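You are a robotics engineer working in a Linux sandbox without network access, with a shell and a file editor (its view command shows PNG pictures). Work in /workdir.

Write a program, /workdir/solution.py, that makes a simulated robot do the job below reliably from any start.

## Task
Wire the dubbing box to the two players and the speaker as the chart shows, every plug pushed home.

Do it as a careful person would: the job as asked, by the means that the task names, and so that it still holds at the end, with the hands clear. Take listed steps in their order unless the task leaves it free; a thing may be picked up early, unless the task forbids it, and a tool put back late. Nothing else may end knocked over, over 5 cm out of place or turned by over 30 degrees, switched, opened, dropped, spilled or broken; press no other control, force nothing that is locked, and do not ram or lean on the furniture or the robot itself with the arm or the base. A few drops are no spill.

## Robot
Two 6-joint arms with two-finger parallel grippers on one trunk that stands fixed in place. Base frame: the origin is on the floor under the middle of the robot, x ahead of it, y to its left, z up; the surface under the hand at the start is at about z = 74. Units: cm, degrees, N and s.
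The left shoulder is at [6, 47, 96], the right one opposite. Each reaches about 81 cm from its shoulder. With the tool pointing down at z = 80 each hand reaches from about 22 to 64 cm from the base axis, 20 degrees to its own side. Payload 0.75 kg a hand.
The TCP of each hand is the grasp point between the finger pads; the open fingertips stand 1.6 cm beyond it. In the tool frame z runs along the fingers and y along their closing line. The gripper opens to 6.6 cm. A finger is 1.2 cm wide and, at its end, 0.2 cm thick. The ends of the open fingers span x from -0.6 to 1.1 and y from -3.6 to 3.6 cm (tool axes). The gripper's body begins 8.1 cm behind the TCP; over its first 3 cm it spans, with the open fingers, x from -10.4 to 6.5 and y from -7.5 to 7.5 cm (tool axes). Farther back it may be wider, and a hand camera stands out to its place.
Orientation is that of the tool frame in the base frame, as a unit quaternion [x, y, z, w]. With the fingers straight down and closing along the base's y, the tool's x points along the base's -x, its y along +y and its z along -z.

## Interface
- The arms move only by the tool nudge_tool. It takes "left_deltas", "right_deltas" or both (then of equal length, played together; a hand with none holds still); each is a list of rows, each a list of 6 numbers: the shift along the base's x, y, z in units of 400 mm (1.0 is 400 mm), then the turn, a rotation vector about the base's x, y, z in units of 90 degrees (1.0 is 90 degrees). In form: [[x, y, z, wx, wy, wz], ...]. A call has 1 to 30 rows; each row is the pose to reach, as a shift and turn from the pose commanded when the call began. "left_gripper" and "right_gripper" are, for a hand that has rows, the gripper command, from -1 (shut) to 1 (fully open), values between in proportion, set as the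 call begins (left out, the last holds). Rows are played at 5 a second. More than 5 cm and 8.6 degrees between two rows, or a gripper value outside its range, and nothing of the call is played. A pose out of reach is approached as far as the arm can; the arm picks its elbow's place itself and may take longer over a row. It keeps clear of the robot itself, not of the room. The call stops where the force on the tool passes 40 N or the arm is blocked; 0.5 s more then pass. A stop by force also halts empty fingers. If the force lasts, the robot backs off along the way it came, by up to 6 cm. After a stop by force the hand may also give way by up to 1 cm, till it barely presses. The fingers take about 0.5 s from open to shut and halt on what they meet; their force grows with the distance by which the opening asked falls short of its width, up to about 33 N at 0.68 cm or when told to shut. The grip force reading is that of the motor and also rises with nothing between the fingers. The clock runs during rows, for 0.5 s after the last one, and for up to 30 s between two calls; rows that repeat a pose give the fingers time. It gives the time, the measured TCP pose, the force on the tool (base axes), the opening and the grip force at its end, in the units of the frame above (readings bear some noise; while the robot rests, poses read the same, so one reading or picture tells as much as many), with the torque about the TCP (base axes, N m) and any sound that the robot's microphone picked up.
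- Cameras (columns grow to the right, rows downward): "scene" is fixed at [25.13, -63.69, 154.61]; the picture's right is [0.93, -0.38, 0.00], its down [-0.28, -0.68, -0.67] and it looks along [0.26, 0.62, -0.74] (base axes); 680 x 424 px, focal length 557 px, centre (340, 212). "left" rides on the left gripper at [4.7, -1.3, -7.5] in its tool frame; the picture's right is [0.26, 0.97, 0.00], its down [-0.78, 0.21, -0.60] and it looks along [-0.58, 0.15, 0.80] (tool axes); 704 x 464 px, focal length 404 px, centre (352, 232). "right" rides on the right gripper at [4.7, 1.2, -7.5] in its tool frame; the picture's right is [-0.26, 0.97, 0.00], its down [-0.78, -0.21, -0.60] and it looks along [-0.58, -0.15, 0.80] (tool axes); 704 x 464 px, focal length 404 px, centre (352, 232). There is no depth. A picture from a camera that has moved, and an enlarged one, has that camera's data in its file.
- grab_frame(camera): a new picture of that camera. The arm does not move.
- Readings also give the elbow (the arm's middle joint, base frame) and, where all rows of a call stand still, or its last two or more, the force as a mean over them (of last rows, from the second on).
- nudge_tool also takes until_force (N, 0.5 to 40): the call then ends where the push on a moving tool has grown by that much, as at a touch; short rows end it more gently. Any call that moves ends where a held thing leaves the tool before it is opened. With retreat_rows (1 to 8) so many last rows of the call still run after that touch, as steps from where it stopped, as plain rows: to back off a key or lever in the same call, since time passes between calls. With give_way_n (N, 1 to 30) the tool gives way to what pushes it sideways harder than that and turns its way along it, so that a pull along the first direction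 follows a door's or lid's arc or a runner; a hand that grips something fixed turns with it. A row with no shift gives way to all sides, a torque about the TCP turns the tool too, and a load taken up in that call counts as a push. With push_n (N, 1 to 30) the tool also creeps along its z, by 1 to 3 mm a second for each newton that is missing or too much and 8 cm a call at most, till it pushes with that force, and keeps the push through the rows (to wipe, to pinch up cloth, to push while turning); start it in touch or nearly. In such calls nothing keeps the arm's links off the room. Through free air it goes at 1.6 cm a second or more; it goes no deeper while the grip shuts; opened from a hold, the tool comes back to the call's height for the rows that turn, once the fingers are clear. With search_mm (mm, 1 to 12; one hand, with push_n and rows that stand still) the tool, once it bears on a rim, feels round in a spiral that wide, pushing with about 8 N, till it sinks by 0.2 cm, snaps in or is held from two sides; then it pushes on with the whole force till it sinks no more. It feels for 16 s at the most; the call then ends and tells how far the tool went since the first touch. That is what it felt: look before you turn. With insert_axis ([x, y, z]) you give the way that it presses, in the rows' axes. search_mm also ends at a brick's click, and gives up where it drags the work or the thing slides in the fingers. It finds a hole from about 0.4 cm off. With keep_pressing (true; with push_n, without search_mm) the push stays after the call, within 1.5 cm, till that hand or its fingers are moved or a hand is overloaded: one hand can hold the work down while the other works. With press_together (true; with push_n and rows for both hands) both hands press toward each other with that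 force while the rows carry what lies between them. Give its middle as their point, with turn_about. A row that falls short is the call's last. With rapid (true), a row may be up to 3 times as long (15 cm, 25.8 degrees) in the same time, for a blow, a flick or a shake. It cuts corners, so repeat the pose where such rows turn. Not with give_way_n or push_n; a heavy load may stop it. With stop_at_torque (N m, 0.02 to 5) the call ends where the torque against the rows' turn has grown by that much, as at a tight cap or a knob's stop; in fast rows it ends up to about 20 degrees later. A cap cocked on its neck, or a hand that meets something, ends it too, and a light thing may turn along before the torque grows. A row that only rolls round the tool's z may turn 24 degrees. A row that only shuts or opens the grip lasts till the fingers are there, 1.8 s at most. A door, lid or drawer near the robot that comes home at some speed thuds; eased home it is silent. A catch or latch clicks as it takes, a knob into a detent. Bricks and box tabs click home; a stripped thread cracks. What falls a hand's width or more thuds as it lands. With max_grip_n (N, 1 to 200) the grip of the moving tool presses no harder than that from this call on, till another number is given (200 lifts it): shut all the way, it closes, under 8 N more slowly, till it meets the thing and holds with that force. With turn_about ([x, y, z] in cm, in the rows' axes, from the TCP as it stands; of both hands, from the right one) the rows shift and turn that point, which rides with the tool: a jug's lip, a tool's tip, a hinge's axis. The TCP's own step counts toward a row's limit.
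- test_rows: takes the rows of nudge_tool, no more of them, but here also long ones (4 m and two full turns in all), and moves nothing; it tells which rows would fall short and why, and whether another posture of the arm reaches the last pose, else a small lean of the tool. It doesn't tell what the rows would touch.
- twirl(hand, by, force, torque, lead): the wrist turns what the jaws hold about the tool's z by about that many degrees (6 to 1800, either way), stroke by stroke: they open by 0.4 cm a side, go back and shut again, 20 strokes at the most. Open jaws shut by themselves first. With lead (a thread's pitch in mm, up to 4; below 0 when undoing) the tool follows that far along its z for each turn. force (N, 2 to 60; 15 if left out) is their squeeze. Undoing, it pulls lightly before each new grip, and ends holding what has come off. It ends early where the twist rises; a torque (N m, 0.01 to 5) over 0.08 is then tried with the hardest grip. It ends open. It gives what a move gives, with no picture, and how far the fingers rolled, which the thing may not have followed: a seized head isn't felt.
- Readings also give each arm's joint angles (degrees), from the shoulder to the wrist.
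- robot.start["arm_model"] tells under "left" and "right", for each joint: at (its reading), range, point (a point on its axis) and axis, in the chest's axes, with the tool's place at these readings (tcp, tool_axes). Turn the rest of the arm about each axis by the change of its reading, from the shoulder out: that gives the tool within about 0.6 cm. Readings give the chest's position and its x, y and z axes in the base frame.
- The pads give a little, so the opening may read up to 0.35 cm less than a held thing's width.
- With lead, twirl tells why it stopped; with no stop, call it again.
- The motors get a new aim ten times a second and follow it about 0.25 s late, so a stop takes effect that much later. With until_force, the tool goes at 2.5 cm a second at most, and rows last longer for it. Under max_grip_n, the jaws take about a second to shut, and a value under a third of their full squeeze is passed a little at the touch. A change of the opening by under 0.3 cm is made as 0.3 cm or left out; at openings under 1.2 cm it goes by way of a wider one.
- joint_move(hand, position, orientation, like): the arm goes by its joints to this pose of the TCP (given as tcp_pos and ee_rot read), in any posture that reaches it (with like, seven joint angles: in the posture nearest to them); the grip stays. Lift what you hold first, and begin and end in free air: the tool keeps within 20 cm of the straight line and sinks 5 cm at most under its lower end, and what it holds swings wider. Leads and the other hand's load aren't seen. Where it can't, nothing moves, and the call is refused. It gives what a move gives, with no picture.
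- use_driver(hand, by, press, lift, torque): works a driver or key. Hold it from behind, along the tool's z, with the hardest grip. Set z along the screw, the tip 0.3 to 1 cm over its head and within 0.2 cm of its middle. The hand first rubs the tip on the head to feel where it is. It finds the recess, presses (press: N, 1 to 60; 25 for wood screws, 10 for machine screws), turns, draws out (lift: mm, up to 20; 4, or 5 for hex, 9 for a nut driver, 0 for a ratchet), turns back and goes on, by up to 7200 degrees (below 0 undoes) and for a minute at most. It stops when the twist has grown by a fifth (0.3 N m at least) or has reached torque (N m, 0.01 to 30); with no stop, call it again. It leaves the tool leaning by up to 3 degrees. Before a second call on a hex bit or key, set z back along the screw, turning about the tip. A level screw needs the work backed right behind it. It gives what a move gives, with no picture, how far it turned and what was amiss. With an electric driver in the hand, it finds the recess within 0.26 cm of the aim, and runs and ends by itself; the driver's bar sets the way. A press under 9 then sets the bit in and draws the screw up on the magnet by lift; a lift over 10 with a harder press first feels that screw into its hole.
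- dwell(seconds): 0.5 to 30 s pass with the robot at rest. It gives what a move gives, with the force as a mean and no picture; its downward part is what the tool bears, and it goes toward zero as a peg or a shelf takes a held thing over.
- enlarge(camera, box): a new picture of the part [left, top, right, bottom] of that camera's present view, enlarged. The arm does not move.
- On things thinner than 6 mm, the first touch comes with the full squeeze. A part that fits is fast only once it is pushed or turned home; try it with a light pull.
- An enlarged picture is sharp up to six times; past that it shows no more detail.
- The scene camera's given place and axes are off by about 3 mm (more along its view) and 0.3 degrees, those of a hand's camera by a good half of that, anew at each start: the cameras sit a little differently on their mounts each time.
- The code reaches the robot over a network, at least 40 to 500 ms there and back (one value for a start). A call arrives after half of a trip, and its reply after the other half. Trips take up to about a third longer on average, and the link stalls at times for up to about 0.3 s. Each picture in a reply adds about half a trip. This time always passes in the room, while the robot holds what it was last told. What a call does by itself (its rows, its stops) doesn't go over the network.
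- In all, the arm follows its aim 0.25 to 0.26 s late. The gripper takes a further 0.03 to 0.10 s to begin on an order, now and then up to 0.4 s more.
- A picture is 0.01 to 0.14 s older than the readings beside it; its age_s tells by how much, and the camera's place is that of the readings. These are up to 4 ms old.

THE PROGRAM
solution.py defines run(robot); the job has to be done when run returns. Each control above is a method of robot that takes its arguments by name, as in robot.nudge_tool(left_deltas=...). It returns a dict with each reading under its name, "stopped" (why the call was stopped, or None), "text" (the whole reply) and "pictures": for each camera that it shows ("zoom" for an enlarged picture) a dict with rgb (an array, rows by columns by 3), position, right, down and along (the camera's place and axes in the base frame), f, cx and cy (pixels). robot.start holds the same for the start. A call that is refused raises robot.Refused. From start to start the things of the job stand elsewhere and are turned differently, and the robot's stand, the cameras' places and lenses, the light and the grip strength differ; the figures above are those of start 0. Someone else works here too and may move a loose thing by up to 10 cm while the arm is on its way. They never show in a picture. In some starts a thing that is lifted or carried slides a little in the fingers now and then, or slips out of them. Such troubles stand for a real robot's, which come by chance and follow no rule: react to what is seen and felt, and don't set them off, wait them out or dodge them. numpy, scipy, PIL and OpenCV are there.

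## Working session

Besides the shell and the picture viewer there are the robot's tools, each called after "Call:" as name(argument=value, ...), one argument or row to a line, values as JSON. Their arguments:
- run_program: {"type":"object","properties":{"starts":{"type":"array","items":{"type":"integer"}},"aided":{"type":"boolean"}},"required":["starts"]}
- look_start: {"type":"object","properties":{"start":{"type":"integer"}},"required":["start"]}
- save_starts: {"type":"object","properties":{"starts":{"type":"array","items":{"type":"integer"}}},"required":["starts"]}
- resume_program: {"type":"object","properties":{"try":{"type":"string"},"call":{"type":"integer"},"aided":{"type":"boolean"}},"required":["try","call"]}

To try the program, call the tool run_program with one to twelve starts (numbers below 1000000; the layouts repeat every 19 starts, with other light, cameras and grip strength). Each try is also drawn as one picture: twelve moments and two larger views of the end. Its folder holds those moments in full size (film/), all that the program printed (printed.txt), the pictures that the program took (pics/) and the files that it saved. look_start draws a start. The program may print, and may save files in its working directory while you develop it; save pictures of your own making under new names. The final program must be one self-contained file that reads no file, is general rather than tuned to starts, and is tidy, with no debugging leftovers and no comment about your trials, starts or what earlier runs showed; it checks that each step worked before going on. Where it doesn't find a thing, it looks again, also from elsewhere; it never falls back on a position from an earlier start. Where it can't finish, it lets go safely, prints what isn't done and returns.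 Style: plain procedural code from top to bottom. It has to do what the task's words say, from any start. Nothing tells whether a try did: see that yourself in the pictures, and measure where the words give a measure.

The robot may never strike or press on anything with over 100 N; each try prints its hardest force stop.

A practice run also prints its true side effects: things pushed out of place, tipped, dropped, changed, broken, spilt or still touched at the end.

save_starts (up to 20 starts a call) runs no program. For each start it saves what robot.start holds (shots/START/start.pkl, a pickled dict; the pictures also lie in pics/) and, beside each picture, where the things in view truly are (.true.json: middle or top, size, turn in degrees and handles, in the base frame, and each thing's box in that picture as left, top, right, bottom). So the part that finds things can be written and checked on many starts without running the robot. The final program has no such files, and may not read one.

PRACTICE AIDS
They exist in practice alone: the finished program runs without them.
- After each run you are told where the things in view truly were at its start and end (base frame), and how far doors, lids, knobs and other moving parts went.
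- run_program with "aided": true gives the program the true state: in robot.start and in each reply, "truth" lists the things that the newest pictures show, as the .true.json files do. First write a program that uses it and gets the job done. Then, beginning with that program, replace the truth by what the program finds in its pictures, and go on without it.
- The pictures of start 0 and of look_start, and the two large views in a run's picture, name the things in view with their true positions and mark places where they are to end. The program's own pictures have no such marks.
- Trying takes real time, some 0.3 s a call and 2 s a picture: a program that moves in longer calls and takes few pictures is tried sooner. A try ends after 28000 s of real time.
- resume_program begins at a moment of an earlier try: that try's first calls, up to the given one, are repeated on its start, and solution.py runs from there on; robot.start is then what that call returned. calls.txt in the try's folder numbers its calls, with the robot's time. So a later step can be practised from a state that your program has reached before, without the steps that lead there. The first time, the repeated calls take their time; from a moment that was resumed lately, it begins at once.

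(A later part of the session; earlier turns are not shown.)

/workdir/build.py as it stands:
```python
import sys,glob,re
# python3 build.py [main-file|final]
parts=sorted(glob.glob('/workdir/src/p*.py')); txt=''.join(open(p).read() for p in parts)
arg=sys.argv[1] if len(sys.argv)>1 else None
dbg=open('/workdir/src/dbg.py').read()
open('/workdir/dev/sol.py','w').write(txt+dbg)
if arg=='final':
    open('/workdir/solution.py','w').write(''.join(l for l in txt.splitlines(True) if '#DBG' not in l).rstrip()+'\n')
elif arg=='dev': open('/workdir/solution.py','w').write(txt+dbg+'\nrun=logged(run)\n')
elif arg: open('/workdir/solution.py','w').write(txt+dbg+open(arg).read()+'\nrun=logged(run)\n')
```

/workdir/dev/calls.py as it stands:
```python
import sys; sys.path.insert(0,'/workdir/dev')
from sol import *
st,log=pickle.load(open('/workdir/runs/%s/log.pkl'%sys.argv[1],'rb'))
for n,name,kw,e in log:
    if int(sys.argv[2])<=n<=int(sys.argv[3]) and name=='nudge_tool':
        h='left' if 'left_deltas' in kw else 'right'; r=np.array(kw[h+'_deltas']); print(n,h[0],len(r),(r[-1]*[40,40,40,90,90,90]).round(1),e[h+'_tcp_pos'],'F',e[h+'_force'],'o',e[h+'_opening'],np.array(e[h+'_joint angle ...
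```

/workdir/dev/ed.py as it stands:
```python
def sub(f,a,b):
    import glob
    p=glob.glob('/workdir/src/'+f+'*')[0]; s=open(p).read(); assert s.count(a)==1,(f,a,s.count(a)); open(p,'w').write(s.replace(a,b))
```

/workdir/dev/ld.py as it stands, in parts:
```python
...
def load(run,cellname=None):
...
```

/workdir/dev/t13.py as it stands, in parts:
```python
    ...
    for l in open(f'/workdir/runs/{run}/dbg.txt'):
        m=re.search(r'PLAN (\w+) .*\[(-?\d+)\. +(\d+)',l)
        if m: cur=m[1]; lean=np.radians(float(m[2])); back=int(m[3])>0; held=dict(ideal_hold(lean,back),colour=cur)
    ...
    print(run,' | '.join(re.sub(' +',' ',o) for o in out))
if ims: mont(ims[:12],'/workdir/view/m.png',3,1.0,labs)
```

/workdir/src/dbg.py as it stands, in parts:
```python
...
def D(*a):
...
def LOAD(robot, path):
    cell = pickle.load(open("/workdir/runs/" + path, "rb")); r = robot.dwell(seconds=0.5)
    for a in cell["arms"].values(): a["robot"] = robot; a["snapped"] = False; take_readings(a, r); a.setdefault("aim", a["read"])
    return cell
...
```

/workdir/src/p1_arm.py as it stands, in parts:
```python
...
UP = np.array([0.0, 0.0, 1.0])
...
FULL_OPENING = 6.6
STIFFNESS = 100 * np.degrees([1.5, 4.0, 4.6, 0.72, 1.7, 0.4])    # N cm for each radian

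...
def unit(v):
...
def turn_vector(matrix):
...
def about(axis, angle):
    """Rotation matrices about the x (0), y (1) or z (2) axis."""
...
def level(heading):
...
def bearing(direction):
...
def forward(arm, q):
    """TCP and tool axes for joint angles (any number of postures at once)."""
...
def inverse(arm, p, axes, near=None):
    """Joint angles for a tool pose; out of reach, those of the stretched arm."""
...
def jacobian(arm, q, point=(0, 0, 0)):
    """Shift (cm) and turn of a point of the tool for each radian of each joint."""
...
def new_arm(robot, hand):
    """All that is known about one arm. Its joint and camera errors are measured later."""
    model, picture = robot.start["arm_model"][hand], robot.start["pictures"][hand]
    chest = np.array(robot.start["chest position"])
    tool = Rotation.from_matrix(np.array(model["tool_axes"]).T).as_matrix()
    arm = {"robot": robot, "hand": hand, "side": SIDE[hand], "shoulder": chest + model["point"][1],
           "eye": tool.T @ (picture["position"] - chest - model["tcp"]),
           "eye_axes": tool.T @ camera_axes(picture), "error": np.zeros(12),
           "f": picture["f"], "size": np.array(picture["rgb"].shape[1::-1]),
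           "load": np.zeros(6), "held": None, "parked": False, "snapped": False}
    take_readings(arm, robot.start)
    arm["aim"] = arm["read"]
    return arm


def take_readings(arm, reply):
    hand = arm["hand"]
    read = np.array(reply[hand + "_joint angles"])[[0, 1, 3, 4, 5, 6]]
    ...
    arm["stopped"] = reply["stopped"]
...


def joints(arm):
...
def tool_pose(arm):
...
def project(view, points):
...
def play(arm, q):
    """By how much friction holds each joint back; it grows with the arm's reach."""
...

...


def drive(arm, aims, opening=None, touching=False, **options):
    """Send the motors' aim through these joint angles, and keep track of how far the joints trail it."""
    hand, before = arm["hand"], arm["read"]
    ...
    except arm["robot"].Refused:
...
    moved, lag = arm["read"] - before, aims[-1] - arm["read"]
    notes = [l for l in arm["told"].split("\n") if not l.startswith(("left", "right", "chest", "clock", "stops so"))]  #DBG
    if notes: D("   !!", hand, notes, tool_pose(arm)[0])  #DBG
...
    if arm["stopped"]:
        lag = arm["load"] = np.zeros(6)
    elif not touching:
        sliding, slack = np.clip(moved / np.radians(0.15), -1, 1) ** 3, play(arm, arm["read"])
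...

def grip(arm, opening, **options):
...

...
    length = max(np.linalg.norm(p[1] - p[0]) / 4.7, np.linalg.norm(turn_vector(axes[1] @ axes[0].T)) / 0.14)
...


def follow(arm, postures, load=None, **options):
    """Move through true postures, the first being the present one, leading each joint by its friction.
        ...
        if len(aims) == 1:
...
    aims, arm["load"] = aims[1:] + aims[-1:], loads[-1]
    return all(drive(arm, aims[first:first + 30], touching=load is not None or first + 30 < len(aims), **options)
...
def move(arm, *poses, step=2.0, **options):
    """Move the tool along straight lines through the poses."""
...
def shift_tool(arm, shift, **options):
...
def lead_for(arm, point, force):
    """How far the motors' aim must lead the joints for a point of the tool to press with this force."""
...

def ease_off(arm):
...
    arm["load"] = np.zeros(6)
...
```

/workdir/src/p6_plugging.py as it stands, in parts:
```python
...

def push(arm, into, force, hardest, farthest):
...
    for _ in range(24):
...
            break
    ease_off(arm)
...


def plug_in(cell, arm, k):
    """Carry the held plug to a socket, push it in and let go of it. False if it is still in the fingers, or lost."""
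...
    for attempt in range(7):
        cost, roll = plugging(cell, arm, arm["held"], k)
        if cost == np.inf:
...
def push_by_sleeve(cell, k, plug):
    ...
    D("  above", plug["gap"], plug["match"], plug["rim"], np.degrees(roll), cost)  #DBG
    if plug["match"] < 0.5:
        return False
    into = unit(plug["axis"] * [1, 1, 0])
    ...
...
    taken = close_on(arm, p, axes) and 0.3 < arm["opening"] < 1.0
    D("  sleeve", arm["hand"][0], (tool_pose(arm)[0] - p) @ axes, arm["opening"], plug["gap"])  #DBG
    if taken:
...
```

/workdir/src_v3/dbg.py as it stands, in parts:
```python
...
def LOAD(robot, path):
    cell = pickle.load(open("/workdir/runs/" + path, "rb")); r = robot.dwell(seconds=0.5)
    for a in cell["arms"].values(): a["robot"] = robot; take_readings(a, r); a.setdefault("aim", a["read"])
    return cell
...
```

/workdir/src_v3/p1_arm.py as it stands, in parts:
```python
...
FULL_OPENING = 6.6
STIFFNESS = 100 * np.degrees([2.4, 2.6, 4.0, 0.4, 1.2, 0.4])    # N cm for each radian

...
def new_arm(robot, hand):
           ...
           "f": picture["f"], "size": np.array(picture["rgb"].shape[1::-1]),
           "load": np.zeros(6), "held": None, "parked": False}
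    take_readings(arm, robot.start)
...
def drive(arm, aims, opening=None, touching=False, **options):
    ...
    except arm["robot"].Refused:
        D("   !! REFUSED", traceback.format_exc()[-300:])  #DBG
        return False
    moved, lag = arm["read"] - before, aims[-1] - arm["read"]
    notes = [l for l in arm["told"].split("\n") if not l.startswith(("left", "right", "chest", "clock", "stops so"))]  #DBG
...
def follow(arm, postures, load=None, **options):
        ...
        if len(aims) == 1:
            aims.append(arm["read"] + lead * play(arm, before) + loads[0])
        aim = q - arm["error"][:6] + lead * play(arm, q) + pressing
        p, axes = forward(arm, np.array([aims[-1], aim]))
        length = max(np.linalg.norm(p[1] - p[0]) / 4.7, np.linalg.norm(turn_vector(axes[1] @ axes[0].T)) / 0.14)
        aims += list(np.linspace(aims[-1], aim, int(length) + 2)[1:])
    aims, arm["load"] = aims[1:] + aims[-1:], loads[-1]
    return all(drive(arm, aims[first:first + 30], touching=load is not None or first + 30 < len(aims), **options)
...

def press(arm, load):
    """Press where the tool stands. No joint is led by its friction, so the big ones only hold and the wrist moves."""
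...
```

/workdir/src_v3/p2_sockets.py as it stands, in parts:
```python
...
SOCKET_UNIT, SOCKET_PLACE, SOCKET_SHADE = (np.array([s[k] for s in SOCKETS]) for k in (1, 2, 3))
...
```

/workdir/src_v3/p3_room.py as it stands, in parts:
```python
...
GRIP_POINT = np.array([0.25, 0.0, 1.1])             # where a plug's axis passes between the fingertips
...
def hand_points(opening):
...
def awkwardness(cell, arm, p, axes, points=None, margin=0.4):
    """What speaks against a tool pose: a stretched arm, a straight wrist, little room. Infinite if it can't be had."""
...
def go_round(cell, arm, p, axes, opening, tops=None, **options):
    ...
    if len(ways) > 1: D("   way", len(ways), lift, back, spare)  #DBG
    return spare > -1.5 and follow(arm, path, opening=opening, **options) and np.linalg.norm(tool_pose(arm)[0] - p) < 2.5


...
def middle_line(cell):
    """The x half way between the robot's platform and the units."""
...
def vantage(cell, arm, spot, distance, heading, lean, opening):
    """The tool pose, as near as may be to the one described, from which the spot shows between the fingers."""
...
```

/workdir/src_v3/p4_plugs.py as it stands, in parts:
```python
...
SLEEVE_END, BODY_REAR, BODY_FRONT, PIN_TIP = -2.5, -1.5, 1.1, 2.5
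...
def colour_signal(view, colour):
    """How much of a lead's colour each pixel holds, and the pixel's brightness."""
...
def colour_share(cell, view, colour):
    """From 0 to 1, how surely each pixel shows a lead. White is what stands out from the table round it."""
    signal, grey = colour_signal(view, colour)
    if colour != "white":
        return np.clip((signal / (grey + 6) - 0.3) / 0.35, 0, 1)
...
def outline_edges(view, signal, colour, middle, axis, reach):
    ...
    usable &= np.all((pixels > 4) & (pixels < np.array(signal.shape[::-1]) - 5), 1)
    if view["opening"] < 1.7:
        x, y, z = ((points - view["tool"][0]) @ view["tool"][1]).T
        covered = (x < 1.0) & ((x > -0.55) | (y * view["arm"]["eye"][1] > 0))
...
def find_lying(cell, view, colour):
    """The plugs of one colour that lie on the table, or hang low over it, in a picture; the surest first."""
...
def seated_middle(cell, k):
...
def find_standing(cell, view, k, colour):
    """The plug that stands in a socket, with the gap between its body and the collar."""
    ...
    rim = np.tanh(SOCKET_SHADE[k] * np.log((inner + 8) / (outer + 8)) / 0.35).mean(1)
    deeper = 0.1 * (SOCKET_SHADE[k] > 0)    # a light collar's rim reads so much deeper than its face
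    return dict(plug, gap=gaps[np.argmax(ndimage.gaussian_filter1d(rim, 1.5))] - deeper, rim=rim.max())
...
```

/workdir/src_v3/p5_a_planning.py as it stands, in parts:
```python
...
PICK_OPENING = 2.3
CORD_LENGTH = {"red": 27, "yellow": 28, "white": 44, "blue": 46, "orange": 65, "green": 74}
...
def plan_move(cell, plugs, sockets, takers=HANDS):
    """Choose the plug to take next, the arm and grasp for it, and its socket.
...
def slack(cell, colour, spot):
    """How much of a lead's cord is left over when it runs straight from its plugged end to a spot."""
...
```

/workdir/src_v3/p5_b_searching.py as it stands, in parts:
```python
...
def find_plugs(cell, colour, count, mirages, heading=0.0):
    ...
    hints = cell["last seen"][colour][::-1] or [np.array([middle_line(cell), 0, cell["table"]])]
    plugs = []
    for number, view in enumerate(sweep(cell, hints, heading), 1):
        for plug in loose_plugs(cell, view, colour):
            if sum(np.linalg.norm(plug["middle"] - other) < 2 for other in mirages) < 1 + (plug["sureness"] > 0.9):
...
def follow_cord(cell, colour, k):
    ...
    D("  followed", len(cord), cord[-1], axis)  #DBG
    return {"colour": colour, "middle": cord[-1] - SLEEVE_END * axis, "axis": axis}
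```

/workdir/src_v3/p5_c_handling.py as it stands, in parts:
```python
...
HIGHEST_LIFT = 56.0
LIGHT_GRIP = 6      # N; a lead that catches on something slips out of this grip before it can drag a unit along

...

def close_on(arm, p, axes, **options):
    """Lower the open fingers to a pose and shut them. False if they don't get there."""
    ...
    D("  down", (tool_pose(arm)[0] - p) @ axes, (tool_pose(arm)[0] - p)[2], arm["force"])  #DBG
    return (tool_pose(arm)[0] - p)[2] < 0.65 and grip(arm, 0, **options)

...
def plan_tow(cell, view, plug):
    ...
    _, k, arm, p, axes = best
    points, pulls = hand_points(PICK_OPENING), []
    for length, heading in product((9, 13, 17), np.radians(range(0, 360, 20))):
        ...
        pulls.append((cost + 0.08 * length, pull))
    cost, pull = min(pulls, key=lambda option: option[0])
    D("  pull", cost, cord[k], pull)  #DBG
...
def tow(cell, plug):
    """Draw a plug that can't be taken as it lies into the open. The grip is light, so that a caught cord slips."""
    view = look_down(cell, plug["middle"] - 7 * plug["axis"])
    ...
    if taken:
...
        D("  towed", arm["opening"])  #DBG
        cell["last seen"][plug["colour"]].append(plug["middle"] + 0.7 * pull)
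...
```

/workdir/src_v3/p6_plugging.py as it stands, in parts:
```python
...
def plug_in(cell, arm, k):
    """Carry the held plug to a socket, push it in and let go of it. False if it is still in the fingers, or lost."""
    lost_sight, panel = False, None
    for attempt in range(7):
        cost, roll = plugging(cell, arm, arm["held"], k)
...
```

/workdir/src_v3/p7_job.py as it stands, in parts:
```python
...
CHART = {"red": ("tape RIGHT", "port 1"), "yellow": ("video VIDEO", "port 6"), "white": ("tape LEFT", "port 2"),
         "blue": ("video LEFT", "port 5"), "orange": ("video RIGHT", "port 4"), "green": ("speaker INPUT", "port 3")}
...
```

```bash
cd /workdir && cp -r src src_v3 && PYTHONPATH=dev python3 - <<'E'
from ed import *
sub('p1_','np.degrees([2.4, 2.6, 4.0, 0.4, 1.2, 0.4])','np.degrees([1.5, 4.0, 4.6, 0.72, 1.7, 0.4])')
sub('p1_','''        D("   !! REFUSED", traceback.format_exc()[-300:])  #DBG
        return False
''','''        D("   !! REFUSED", traceback.format_exc()[-80:])  #DBG
        arm["stopped"] = "refused"
''')
sub('p1_','''    if arm["stopped"]:
        lag = arm["load"] = np.zeros(6)
''','''    if touching and gone_limp(arm, lag):
        D("   !! limp", np.degrees(lag), arm["force"], arm["stopped"])  #DBG
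        arm["stopped"] = "limp"
    if arm["stopped"]:
        lag = arm["load"] = np.zeros(6)
''')
sub('p1_','''def drive(arm, aims,''','''def gone_limp(arm, lag):
    """Whether the motors pull far less than they would at this lag: an overloaded arm may drop its aim without notice."""
    torques = -np.r_[arm["force"], 100 * arm["torque"]] @ jacobian(arm, arm["read"])
    strain = STIFFNESS @ lag**2
    return strain > 25 and torques @ lag < 0.35 * strain


def drive(arm, aims,''')
sub('p1_','''        aim = q - arm["error"][:6] + lead * play(arm, q) + pressing
        p, axes = forward(arm, np.array([aims[-1], aim]))
        length = max(np.linalg.norm(p[1] - p[0]) / 4.7, np.linalg.norm(turn_vector(axes[1] @ axes[0].T)) / 0.14)
        aims += list(np.linspace(aims[-1], aim, int(length) + 2)[1:])
''','''        aims += in_rows(arm, aims[-1], q - arm["error"][:6] + lead * play(arm, q) + pressing)
''')
sub('p1_','''            aims.append(arm["read"] + lead * play(arm, before) + loads[0])
''','''            aims += in_rows(arm, aims[0], arm["read"] + lead * play(arm, before) + loads[0])
''')
sub('p1_','''def follow(arm, postures,''','''def in_rows(arm, first, last):
    """The aims that lead from one to another in steps no longer than a row may be."""
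    p, axes = forward(arm, np.array([first, last]))
    length = max(np.linalg.norm(p[1] - p[0]) / 4.7, np.linalg.norm(turn_vector(axes[1] @ axes[0].T)) / 0.14)
    return list(np.linspace(first, last, int(length) + 2)[1:])


def follow(arm, postures,''')
s=open('src/p1_arm.py').read(); i=s.index('def press(arm, load)')
open('src/p1_arm.py','w').write(s[:i]+'''def ease_off(arm):
    """Take the push off. After a hard push a small step comes first, which shows whether the arm still holds its aim."""
    if np.linalg.norm(arm["force"]) > 30:
        drive(arm, [0.92 * arm["aim"] + 0.08 * arm["read"]], touching=True)
    arm["load"] = np.zeros(6)
    drive(arm, in_rows(arm, arm["aim"], arm["read"]) + [arm["read"]], touching=True)
''')
sub('p1_','''    arm["told"] = reply["text"]
''','''    arm["snapped"] |= "snap" in reply["text"]
    arm["told"] = reply["text"]  #DBG
''')
sub('p1_','''"held": None, "parked": False}''','''"held": None, "parked": False, "snapped": False}''')
sub('p6_','''def ease_off(arm):
    press(arm, np.zeros(6))


''','')
s=open('src/p6_plugging.py').read(); i=s.index('def push(arm, into'); j=s.index('def plug_in(')
open('src/p6_plugging.py','w').write(s[:i]+'''def push(arm, into, force, hardest, farthest):
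    """Push the plug in the fingers harder step by step, steering against drift. True when it is heard to snap home."""
    start, gone, steer = tool_pose(arm)[0], 0.0, np.zeros(3)
    axes0 = tool_pose(arm)[1]  #DBG
    for _ in range(24):
        last = arm["snapped"]
        going = shift_tool(arm, 0.12 * into, load=lead_for(arm, GRIP_POINT, force * into + steer))
        moved = tool_pose(arm)[0] - start
        D("    push", force, moved @ about(2, bearing(into)), arm["force"] @ about(2, bearing(into)), arm["opening"], steer[1:], np.degrees(turn_vector(tool_pose(arm)[1] @ axes0.T)).round())  #DBG
        force += 3 * (not arm["snapped"] and moved @ into - gone < 0.22)
        gone = moved @ into
        steer = np.clip(steer - 8 * (moved - gone * into), -0.2 * force, 0.2 * force)
        if last or not going or force > hardest or gone > farthest or arm["opening"] < 0.3:
            break
    ease_off(arm)
    return arm["snapped"]


'''+s[j:])
sub('p6_','''    lost_sight, panel = False, None
''','''    lost_sight, panel, arm["snapped"] = False, None, False
''')
sub('p6_','''    taken = close_on(arm, p, axes) and 0.3 < arm["opening"] < 1.0
''','''    arm["snapped"] = False
    taken = close_on(arm, p, axes) and 0.3 < arm["opening"] < 1.0
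''')
sub('dbg','a["robot"] = robot; take_readings(a, r)','a["robot"] = robot; a["snapped"] = False; take_readings(a, r)')
E
sed -n '/^def shift_unit/,/^def measure_collar/p' src/p2_sockets.py
```

```text
def shift_unit(cell, owner, shift, turn=0.0):
    cell["units"][owner] += [shift[0], shift[1], turn]
    cell["sockets"] = socket_places(cell["units"], cell["table"] + SOCKET_HEIGHT)
    if np.linalg.norm(shift[:2]) > 0: D("  UNIT", owner, "moved", np.array(shift), np.degrees(turn))  #DBG


def locate_unit(cell, view, owner):
    """Find a unit's empty sockets in a picture, and correct its place by them if it has moved."""
    own, rays = np.flatnonzero(SOCKET_UNIT == owner), {}
    for collar in find_collars(view):
        off = (view["at"] + view["axes"] @ collar["local"] - cell["sockets"][own]) @ socket_axes(cell, own[0])
        off = np.linalg.norm(off / [6.0, 2.0 if len(own) > 1 else 6.0, 1.2], axis=1)
        if off.min() < 1 and collar["shade"] == SOCKET_SHADE[own[0]]:
            rays[own[off.argmin()]] = outline_rays(view, collar)
    which, spread = list(rays), np.array([1.0, 0.5, 0.05])

    def misfit(x):
        units = cell["units"] + x[:3] * spread
        places = socket_places(units, cell["table"] + SOCKET_HEIGHT + 0.25 * x[3])[which]
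        off = collar_misfit(view["at"] + 0 * places, np.array([view["axes"]] * len(which)), np.array(list(rays.values())),
                            places, units[SOCKET_UNIT[which], 2])
        return np.r_[(off / [1e-3, 1e-3, 1.5e-3, 8e-4, 8e-4]).ravel(), x]

    if which:
        change = least_squares(misfit, np.zeros(4), loss="soft_l1", f_scale=4).x[:3] * spread
        if np.linalg.norm(change * [1, 1, 6]) > 0.5:
            shift_unit(cell, owner, change[:2], change[2])
    return which


def clearance(cell, points):
    """How far in front of the nearest panel the points are; negative behind the panels."""
    offset = np.asarray(points)[..., None, :2] - cell["units"][:, :2]
    cos, sin = np.cos(cell["units"][:, 2]), np.sin(cell["units"][:, 2])
    before = -offset[..., 0] * cos - offset[..., 1] * sin
    along = offset[..., 1] * cos - offset[..., 0] * sin
    beside = np.maximum(np.maximum(along - UNIT_LEFT, UNIT_RIGHT - along), 0)
    return np.where(beside > 0, np.hypot(np.maximum(before, 0), beside), before).min(-1)


def measure_collar(view, place, heading, shade, reach=0.8):
```

```bash
cd /workdir && PYTHONPATH=dev python3 - <<'E'
from ed import *
import re,glob
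sub('p1_','''    arm["snapped"] |= "snap" in reply["text"]
''','''    arm["heard"] |= {sound for sound in ("snap", "pop") if sound in reply["text"]}
''')
sub('p1_','"snapped": False}','"heard": set()}')
sub('p6_','last = arm["snapped"]','last = "snap" in arm["heard"]')
sub('p6_','(not arm["snapped"] and','("snap" not in arm["heard"] and')
sub('p6_','return arm["snapped"]','return "snap" in arm["heard"]')
sub('p6_','''    lost_sight, panel, arm["snapped"] = False, None, False
''','''    lost_sight, panel = False, None
    arm["heard"].discard("snap")
''')
sub('p6_','''    arm["snapped"] = False
''','''    arm["heard"].discard("snap")
''')
sub('dbg','a["snapped"] = False','a["heard"] = set()')
sub('p4_','''    if view["opening"] < 1.7:
        x, y, z''','''    if colour == "white" and view.get("light collar"):
        usable &= (points - middle) @ axis < BODY_FRONT - 0.7
    if view["opening"] < 1.7:
        x, y, z''')
sub('p4_','''    signal, grey = colour_signal(view, colour)
    axes, home =''','''    view["light collar"] = SOCKET_SHADE[k] > 0      # a white plug's front doesn't show against it
    signal, grey = colour_signal(view, colour)
    axes, home =''')
E
python3 build.py dev; cat dev/ld.py; cat dev/t14.py
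```

```text
from sol import *
from mont import mont
import glob
class Rb: pass
def load(run,cellname=None):
    d=glob.glob('/workdir/runs/'+run)[0]
    st,log=pickle.load(open(d+'/log.pkl','rb'))
    cs=sorted(glob.glob(d+'/cell_*.pkl'),key=lambda f:int(f.split('_')[-1][:-4]))
    cell=pickle.load(open('/workdir/runs/'+cellname if cellname else cs[-1],'rb')); V={}
    for n,name,kw,e in log:
        if name=='keep': continue
        if 'left_tcp_pos' in e or 'right_tcp_pos' in e:
            for a in cell['arms'].values():
                if a['hand']+'_tcp_pos' in e: take_readings(a,e)
        if e['pictures'] and kw['camera']!='scene':
            p=dict(list(e['pictures'].values())[0]); jpg=p['rgb']
            v=make_view(cell['arms'][kw['camera']],p); v['jpg']=jpg; v['truth']=e.get('truth'); v['n']=n; V[n]=Lazy(v); del V[n]['rgb']
    return cell,V,log
class Lazy(dict):
    def __missing__(s,k):
        if k=='rgb': return np.ascontiguousarray(cv2.imdecode(s['jpg'],1)[:,:,::-1])
        raise KeyError(k)
# find_standing on logged views that show seated plugs from near
import sys,re; sys.path.insert(0,'/workdir/dev')
from ld import *
for run in sys.argv[1:]:
    cell,V,log=load(run); out=[]
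    if run=='013_start13': print([(f['middle'],np.degrees(bearing(f['axis'])),f['sureness']) for f in find_lying(cell,V[119],'white')])
    home={int(m[3]):(int(m[1]),m[2]) for m in re.finditer(r'\[(\d+) \S+ +HOME \w+ (\w+) (\d+) \d+ True',open(f'/workdir/runs/{run}/dbg.txt').read())}
    for k,(n0,col) in home.items():
        c=0
        for n,v in V.items():
            m=seated_middle(cell,k); px=project(v,m)
            if n>n0+2 and v['f']<450 and np.linalg.norm(v['at']-m)<27 and np.all(px>50) and np.all(px<[650,410]) and (v['at']-m)@socket_axes(cell,k)[:,0]<-5 and c<2 and in_sight(dict(cell,plugged={}),v,m):
                f=find_standing(cell,v,k,col); c+=1; out.append('%d %s%d d%.0f g%.2f m%.2f r%.2f'%(n,col[0],k,np.linalg.norm(v['at']-m),f['gap'],f['match'],f['rim']))
    print(run,' | '.join(out))
```

```bash
cd /workdir && cat > dev/t23.py <<'E'
import sys,re; sys.path.insert(0,'/workdir/dev')
from ld import *
for run in sys.argv[1:]:
    txt=open(f'/workdir/runs/{run}/dbg.txt').read(); n0=int(re.search(r'\[(\d+) \S+ +HOME \w+ white 4',txt)[1])
    cs=sorted(int(f.split('_')[-1][:-4]) for f in glob.glob(f'/workdir/runs/{run}/cell_*.pkl'))
    cell,V,log=load(run,f'{run}/cell_{max(c for c in cs if c<n0)}.pkl'); out=[]; on=False
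    for l in txt.split('\n'):
        if 'inspect' in l: on='port 2' in l
        if on and ('inspect' in l or 'above' in l):
            n=int(l[1:].split()[0]); f=find_standing(cell,V[n],4,'white')
            tr=[t['centre'][0] for t in V[n]['truth'] or [] if t['name']=='white plug' and abs(t['centre'][1]-cell['sockets'][4][1])<2]
            out.append('%d%s g%.2f m%.2f r%.2f z%.2f p%.2f %s'%(n,'ia'['above' in l],f['gap'],f['match'],f['rim'],(f['middle']-seated_middle(cell,4))[2],f['axis'][2],tr))
    print(run,' | '.join(out[:7]))
E
python3 dev/t23.py 022_start{100,102,107,110,111,113} 019_start{2,9}
```

```text
Traceback (most recent call last):
  File "/workdir/dev/t23.py", line 6, in <module>
    cell,V,log=load(run,f'{run}/cell_{max(c for c in cs if c<n0)}.pkl'); out=[]; on=False
               ~~~~^^^^^^^^^^^^^^^^^^^^^^^^^^^^^^^^^^^^^^^^^^^^^^^^^^^^
  File "/workdir/dev/ld.py", line 14, in load
    if a['hand']+'_tcp_pos' in e: take_readings(a,e)
                                  ~~~~~~~~~~~~~^^^^^
  File "/workdir/dev/sol.py", line 131, in take_readings
    arm["heard"] |= {sound for sound in ("snap", "pop") if sound in reply["text"]}
    ~~~^^^^^^^^^
KeyError: 'heard'
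```

```bash
cd /workdir && sed -i "s/; V={}$/; V={}; [a.setdefault('heard',set()) for a in cell['arms'].values()]/" dev/ld.py && python3 dev/t23.py 022_start{100,102,107,110,111,113} 019_start{2,9}
```

```text
022_start100 984i g0.00 m1.00 r0.95 z0.34 p0.01 [54.8] | 1166i g0.00 m1.00 r0.95 z0.34 p0.01 [54.8] | 1283i g-0.05 m1.00 r0.96 z0.35 p0.02 [54.8] | 1395i g0.00 m1.00 r0.96 z0.31 p0.01 [54.8]
022_start102 364i g0.28 m1.00 r0.98 z0.20 p0.02 [54.6, 35.5] | 366a g0.28 m1.00 r0.98 z0.12 p0.02 [54.6, 35.5] | 386i g0.23 m1.00 r0.98 z0.17 p0.02 [54.6, 35.5] | 388a g0.28 m1.00 r0.98 z0.11 p0.02 [54.6, 35.5] | 395i g0.18 m1.00 r0.98 z0.18 p0.02 [54.6, 35.5] | 397a g0.23 m1.00 r0.98 z0.13 p0.02 [54.6, 35.5] | 404i g0.15 m1.00 r0.98 z0.21 p0.02 [54.6, 35.5]
022_start107 323i g0.35 m1.00 r0.99 z0.23 p0.01 [35.1, 54.5] | 325a g0.28 m1.00 r0.97 z0.25 p0.01 [35.1, 54.5] | 346i g0.28 m1.00 r0.99 z0.25 p0.01 [35.1, 54.5] | 348a g0.20 m1.00 r0.98 z0.26 p0.01 [35.1, 54.5] | 368i g0.23 m1.00 r0.99 z0.33 p0.01 [35.1, 54.6] | 370a g0.18 m1.00 r0.97 z0.27 p0.00 [35.1, 54.6] | 899i g-0.07 m1.00 r0.98 z0.24 p0.00 [55.0]
022_start110 290i g0.23 m1.00 r0.98 z0.32 p0.00 [31.5, 49.6] | 292a g0.13 m1.00 r0.98 z0.29 p0.02 [31.5, 49.6] | 868i g0.00 m1.00 r0.99 z0.07 p0.01 [49.9]
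022_start111 302i g0.03 m1.00 r0.98 z0.28 p0.00 [54.8] | 304a g0.00 m1.00 r0.99 z0.23 p0.01 [54.8] | 834i g-0.15 m1.00 r0.98 z0.24 p0.01 [55.0]
022_start113 358i g0.28 m1.00 r0.98 z0.16 p0.00 [54.6] | 360a g0.20 m1.00 r0.97 z0.18 p0.01 [54.6] | 380i g0.03 m1.00 r0.98 z0.25 p-0.01 [54.8] | 382a g-0.05 m1.00 r0.97 z0.17 p0.02 [54.8] | 1078i g0.10 m1.00 r0.98 z0.12 p-0.00 [54.9] | 1214i g0.05 m1.00 r0.98 z0.12 p0.02 [54.9]
019_start2 311i g0.35 m1.00 r0.99 z0.02 p0.00 [54.6] | 313a g0.25 m1.00 r0.98 z0.10 p0.03 [54.6] | 837i g-0.07 m1.00 r0.99 z0.01 p0.01 [55.0]
019_start9 229i g0.10 m1.00 r0.99 z0.15 p0.01 [54.8] | 231a g0.08 m1.00 r0.98 z0.10 p0.02 [54.8] | 715i g-0.10 m1.00 r0.99 z0.13 p0.01 [55.0]
```

```bash
cd /workdir && PYTHONPATH=dev python3 - <<'E'
from ed import *
sub('p4_','''deeper = 0.1 * (SOCKET_SHADE[k] > 0)    #''','''deeper = 0.1 * (view["light collar"] and colour != "white")     #''')
E
python3 dev/calls.py 022_start113 734 748 | cut -c1-140; python3 - <<'E'
import pickle
st,log=pickle.load(open('/workdir/runs/022_start113/log.pkl','rb'))
for n,name,kw,e in log:
    if 736<=n<=746: print(n,name,e['stopped'],end='; ')
E
```

```text
735 r 6 [ -1.8 -12.2   9.6   0.8 -12.4  -0.1] [28.08, -40.12, 102.6] F [5.6, 3.0, 2.0] o 6.6 [ 18 -24   0 120  -1  84  17]
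736 l 10 [  9.9 -25.6 -11.2   2.1  12.4   0. ] [38.05, 15.4, 91.99] F [-8.1, 8.1, -0.2] o 6.6 [42 29  0 76  6 86 44]
738 l 10 [-10.   25.4  10.5  -1.5 -12.8  -0.1] [28.46, 40.19, 102.99] F [6.3, -3.3, 3.4] o 6.6 [ 18 -24   0 119  -1  84  20]
739 r 19 [  8.5  48.5 -24.5  16.  -16.5  82.5] [36.74, 7.41, 77.21] F [-4.7, -6.9, 3.9] o 5.0 [ 58  57   0  56  11  49 -32]
740 r 20 [ -8.5 -48.1  25.7 -16.4  14.9 -83.3] [28.36, -39.65, 103.77] F [6.4, 3.2, 2.2] o 5.0 [ 21 -23   0 118  -3  86  20]
741 l 11 [  5.3 -30.4 -10.4   1.5  12.6   0.1] [33.5, 10.44, 92.16] F [-7.1, 8.7, -1.2] o 6.6 [50 30  0 75  7 86 51]
743 l 11 [ -5.4  30.3  10.4  -1.6 -12.4   0.1] [28.15, 40.11, 103.17] F [5.3, -2.1, 3.3] o 6.6 [ 18 -24   0 119  -1  84  20]
744 r 19 [  8.2  48.1 -25.6  16.5 -15.   82.2] [36.37, 7.48, 77.16] F [-4.8, -8.6, 3.4] o 5.0 [ 58  57   0  56  12  49 -31]
745 r 20 [ -8.1 -48.2  25.7 -16.6  14.8 -82.1] [28.41, -39.68, 103.81] F [4.9, 3.0, 2.6] o 5.0 [ 21 -23   0 118  -3  86  19]
746 l 11 [  5.6 -30.2 -10.5   1.7  12.6   0.1] [33.68, 10.4, 91.98] F [-6.6, 9.5, -1.5] o 6.6 [50 30  0 74  7 86 51]
748 l 7 [ -2.8 -10.7   1.   -1.4  -1.    0.7] [31.01, -0.29, 92.8] F [-9.1, 15.7, -3.2] o 6.6 [59 47  0 43  8 97 63]
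736 nudge_tool None; 737 grab_frame None; 738 nudge_tool None; 739 nudge_tool None; 740 nudge_tool None; 741 nudge_tool None; 742 grab_frame None; 743 nudge_tool None; 744 nudge_tool None; 745 nudge_tool None; 746 nudge_tool None; 
```

```bash
cd /workdir && python3 build.py dev && cat > dev/t24.py <<'E'
import sys,re; sys.path.insert(0,'/workdir/dev')
from ld import *
run='022_start113'
cell,V,log=load(run,run+'/cell_724.pkl'); arm=cell['arms']['right']
plug=find_lying(cell,V[737],'orange')[0]; plan=plan_move(cell,[plug],[11]); print(plan['cost'],plan['grasp'],plan['direct'])
c,p,A=vantage(cell,arm,plug['middle'],15,bearing(plug['axis']),0,5.0); print(c,p,np.degrees(inverse(arm,p,A)),np.degrees(arm['error'][:6]))
for n,name,kw,e in log:
    if n in (735,739,744): take_readings(arm,e); print(n,tool_pose(arm)[0],np.degrees(joints(arm)),e['text'][:150].split('\n')[0])
E
python3 dev/t24.py
```

```text
3.0145826301846763 (np.float64(0.5410520681182421), False, np.float64(0.0)) True
1.2000000000000002 [37.23  8.61 79.96] [ 57.63  66.47  43.    13.02  49.26 -31.47] [-0.5  -0.45  0.37  1.76 -0.69  0.17]
735 [ 27.99 -39.72 102.59] [ 17.83 -13.01 109.21   0.6   83.16  17.48] clock: 1027.2
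739 [36.98  7.55 77.65] [ 57.26  67.69  44.73  13.31  48.68 -32.19] clock: 1037.2
744 [36.61  7.62 77.6 ] [ 57.6   67.37  45.49  13.32  48.14 -30.71] clock: 1052.6
```

```bash
cd /workdir && PYTHONPATH=dev python3 - <<'E'
from ed import *
sub('p3_','''    return spare > -1.5 and follow(arm, path, opening=opening, **options) and np.linalg.norm(tool_pose(arm)[0] - p) < 2.5
''','''    if spare < -1.5 or not follow(arm, path, opening=opening, **options):
        return False
    if np.linalg.norm(tool_pose(arm)[0] - p) > 2:
        D("   off", tool_pose(arm)[0] - p)  #DBG
        move(arm, (p, axes))
    return np.linalg.norm(tool_pose(arm)[0] - p) < 2.5
''')
sub('p5_b','''"middle": cord[-1] - SLEEVE_END * axis, "axis": axis}''','''"middle": cord[-1] - SLEEVE_END * axis, "axis": axis, "unseen": CORD_LENGTH[colour] + 1 - len(cord)}''')
s=open('src/p5_c_handling.py').read(); i=s.index('    points, pulls = hand_points'); j=s.index('    cost, pull = min(pulls')
open('src/p5_c_handling.py','w').write(s[:i]+'''    points, pulls, unseen = hand_points(PICK_OPENING), [], plug.get("unseen", 0)
    origin, tail = plug["middle"] + unseen * plug["axis"], unseen + k - SLEEVE_END
    for length, heading in product((9, 13, 17, 24), np.radians(range(0, 360, 20))):
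        pull = length * level(heading)
        towards, spare = cord[k] + pull - origin, slack(cell, colour, cord[k] + pull) - tail
        drawn = np.linalg.norm(towards) - tail
        after = origin + max(drawn, 0) * unit(towards)
        cost = max(awkwardness(cell, arm, p + part * pull + lift * UP, axes, points) for part, lift in ((0.4, 2), (1, 0)))
        cost += 0.3 * max(abs(after[0] - middle_line(cell)) - 4, 0) + 0.1 * max(12 - abs(after[1]), abs(after[1]) - 35, 0)
        cost += 0.5 * max(7 - drawn, 0) + max(3 - spare, 0) + 0.08 * length
        pulls.append((cost if spare > 0 else np.inf, pull))
'''+s[j:])
sub('p5_c','''        move(arm, (p + 2 * UP, axes), (p + pull + 2 * UP, axes), (p + pull + UP, axes), step=1.2, max_grip_n=LIGHT_GRIP)
''','''        move(arm, (p + 2 * UP, axes), (p + 2 * UP + 2 * unit(pull), axes), step=1.2, max_grip_n=LIGHT_GRIP)
        move(arm, (p + pull + 2 * UP, axes), until_force=SNAG)
''')
sub('p5_c','''into the open. The grip is light, so that a caught cord slips."""''','''into the open. The pull ends if the cord catches."""''')
sub('p5_c','''LIGHT_GRIP = 6 ''','''SNAG = 7            # N; a rise of the pull that tells of a caught cord
LIGHT_GRIP = 6 ''')
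sub('p5_c','return (tool_pose(arm)[0] - p)[2] < 0.65 and grip(arm, 0, **options)','return -1.0 < (tool_pose(arm)[0] - p)[2] < 0.65 and grip(arm, 0)')
sub('p5_c','def close_on(arm, p, axes, **options)','def close_on(arm, p, axes)')
sub('p6_','''    if plug["match"] < 0.5:
        return False''','''    if min(plug["match"], plug["rim"]) < 0.5:
        return False''')
sub('p5_b','''    plugs = []
    for number, view''','''    plugs = []
    number = 0  #DBG
    for number, view''')
E
python3 build.py dev
cat > dev/t25.py <<'E'
import sys,re; sys.path.insert(0,'/workdir/dev')
from ld import *
def stray(cell,view,colour):
    p,axes=view['tool']; tip=p+axes@[0.7,0,1.8]; scale=view['f']/((tip-view['at'])@view['axes'][:,2])
    near=np.linalg.norm(np.moveaxis(np.indices(view['rgb'].shape[:2])[::-1],0,-1)-project(view,tip),axis=-1)<1.5*scale
    r={c:cv2.distanceTransform(cv2.medianBlur((colour_share(cell,view,c)>.5).astype(np.uint8),5),cv2.DIST_L2,5)[near].max()/scale for c in CHART if c!=colour}
    c=max(r,key=r.get); return c,r[c]
out=[];tot=0
for run in sys.argv[1:]:
    cell,V,log=load(run); first=False
    for l in open(f'/workdir/runs/{run}/dbg.txt'):
        m=re.search(r'PLAN (\w+)',l)
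        if m: col=m[1]; first=True
        m=re.search(r'^\[(\d+) \S+ +held',l)
        if m and first and int(m[1])<1300:
            v=V[int(m[1])]; v=dict(v,rgb=v['rgb']); c,r=stray(cell,v,col); tot+=1; first=False
            if r>0.08: out.append((r,'%s:%s %s %.2f h%.1f'%(run[9:],m[1],c,r,v['tool'][0][2]-cell['table']),cv2.resize(v['rgb'][60:460,150:550],(200,200),interpolation=cv2.INTER_AREA)))
    del V,log
out.sort(key=lambda o:-o[0]); print(tot,len(out),[round(float(o[0]),2) for o in out]); pickle.dump(out,open('/workdir/dev/stray.pkl','wb'))
im=np.zeros((800,1400,3),np.uint8)
for i,(r,t,a) in enumerate(out[:28]):
    cv2.putText(a,t,(2,12),0,.4,(255,255,0)); im[200*(i//7):200*(i//7+1),200*(i%7):200*(i%7+1)]=a
cv2.imwrite('/workdir/view/m.png',im[:,:,::-1])
E
python3 dev/t25.py 022_start{100,102,107,110,111,113} 019_start{2,3,4,9,14,17} 016_start{0,13}
```

```text
245 64 [0.43, 0.37, 0.3, 0.28, 0.25, 0.23, 0.23, 0.23, 0.22, 0.22, 0.22, 0.21, 0.21, 0.21, 0.19, 0.19, 0.18, 0.17, 0.17, 0.17, 0.17, 0.17, 0.16, 0.16, 0.16, 0.16, 0.16, 0.16, 0.15, 0.15, 0.15, 0.15, 0.15, 0.15, 0.15, 0.15, 0.15, 0.14, 0.14, 0.14, 0.14, 0.13, 0.13, 0.12, 0.12, 0.12, 0.12, 0.12, 0.12, 0.12, 0.12, 0.12, 0.12, 0.11, 0.11, 0.1, 0.1, 0.09, 0.09, 0.09, 0.08, 0.08, 0.08, 0.08]
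```

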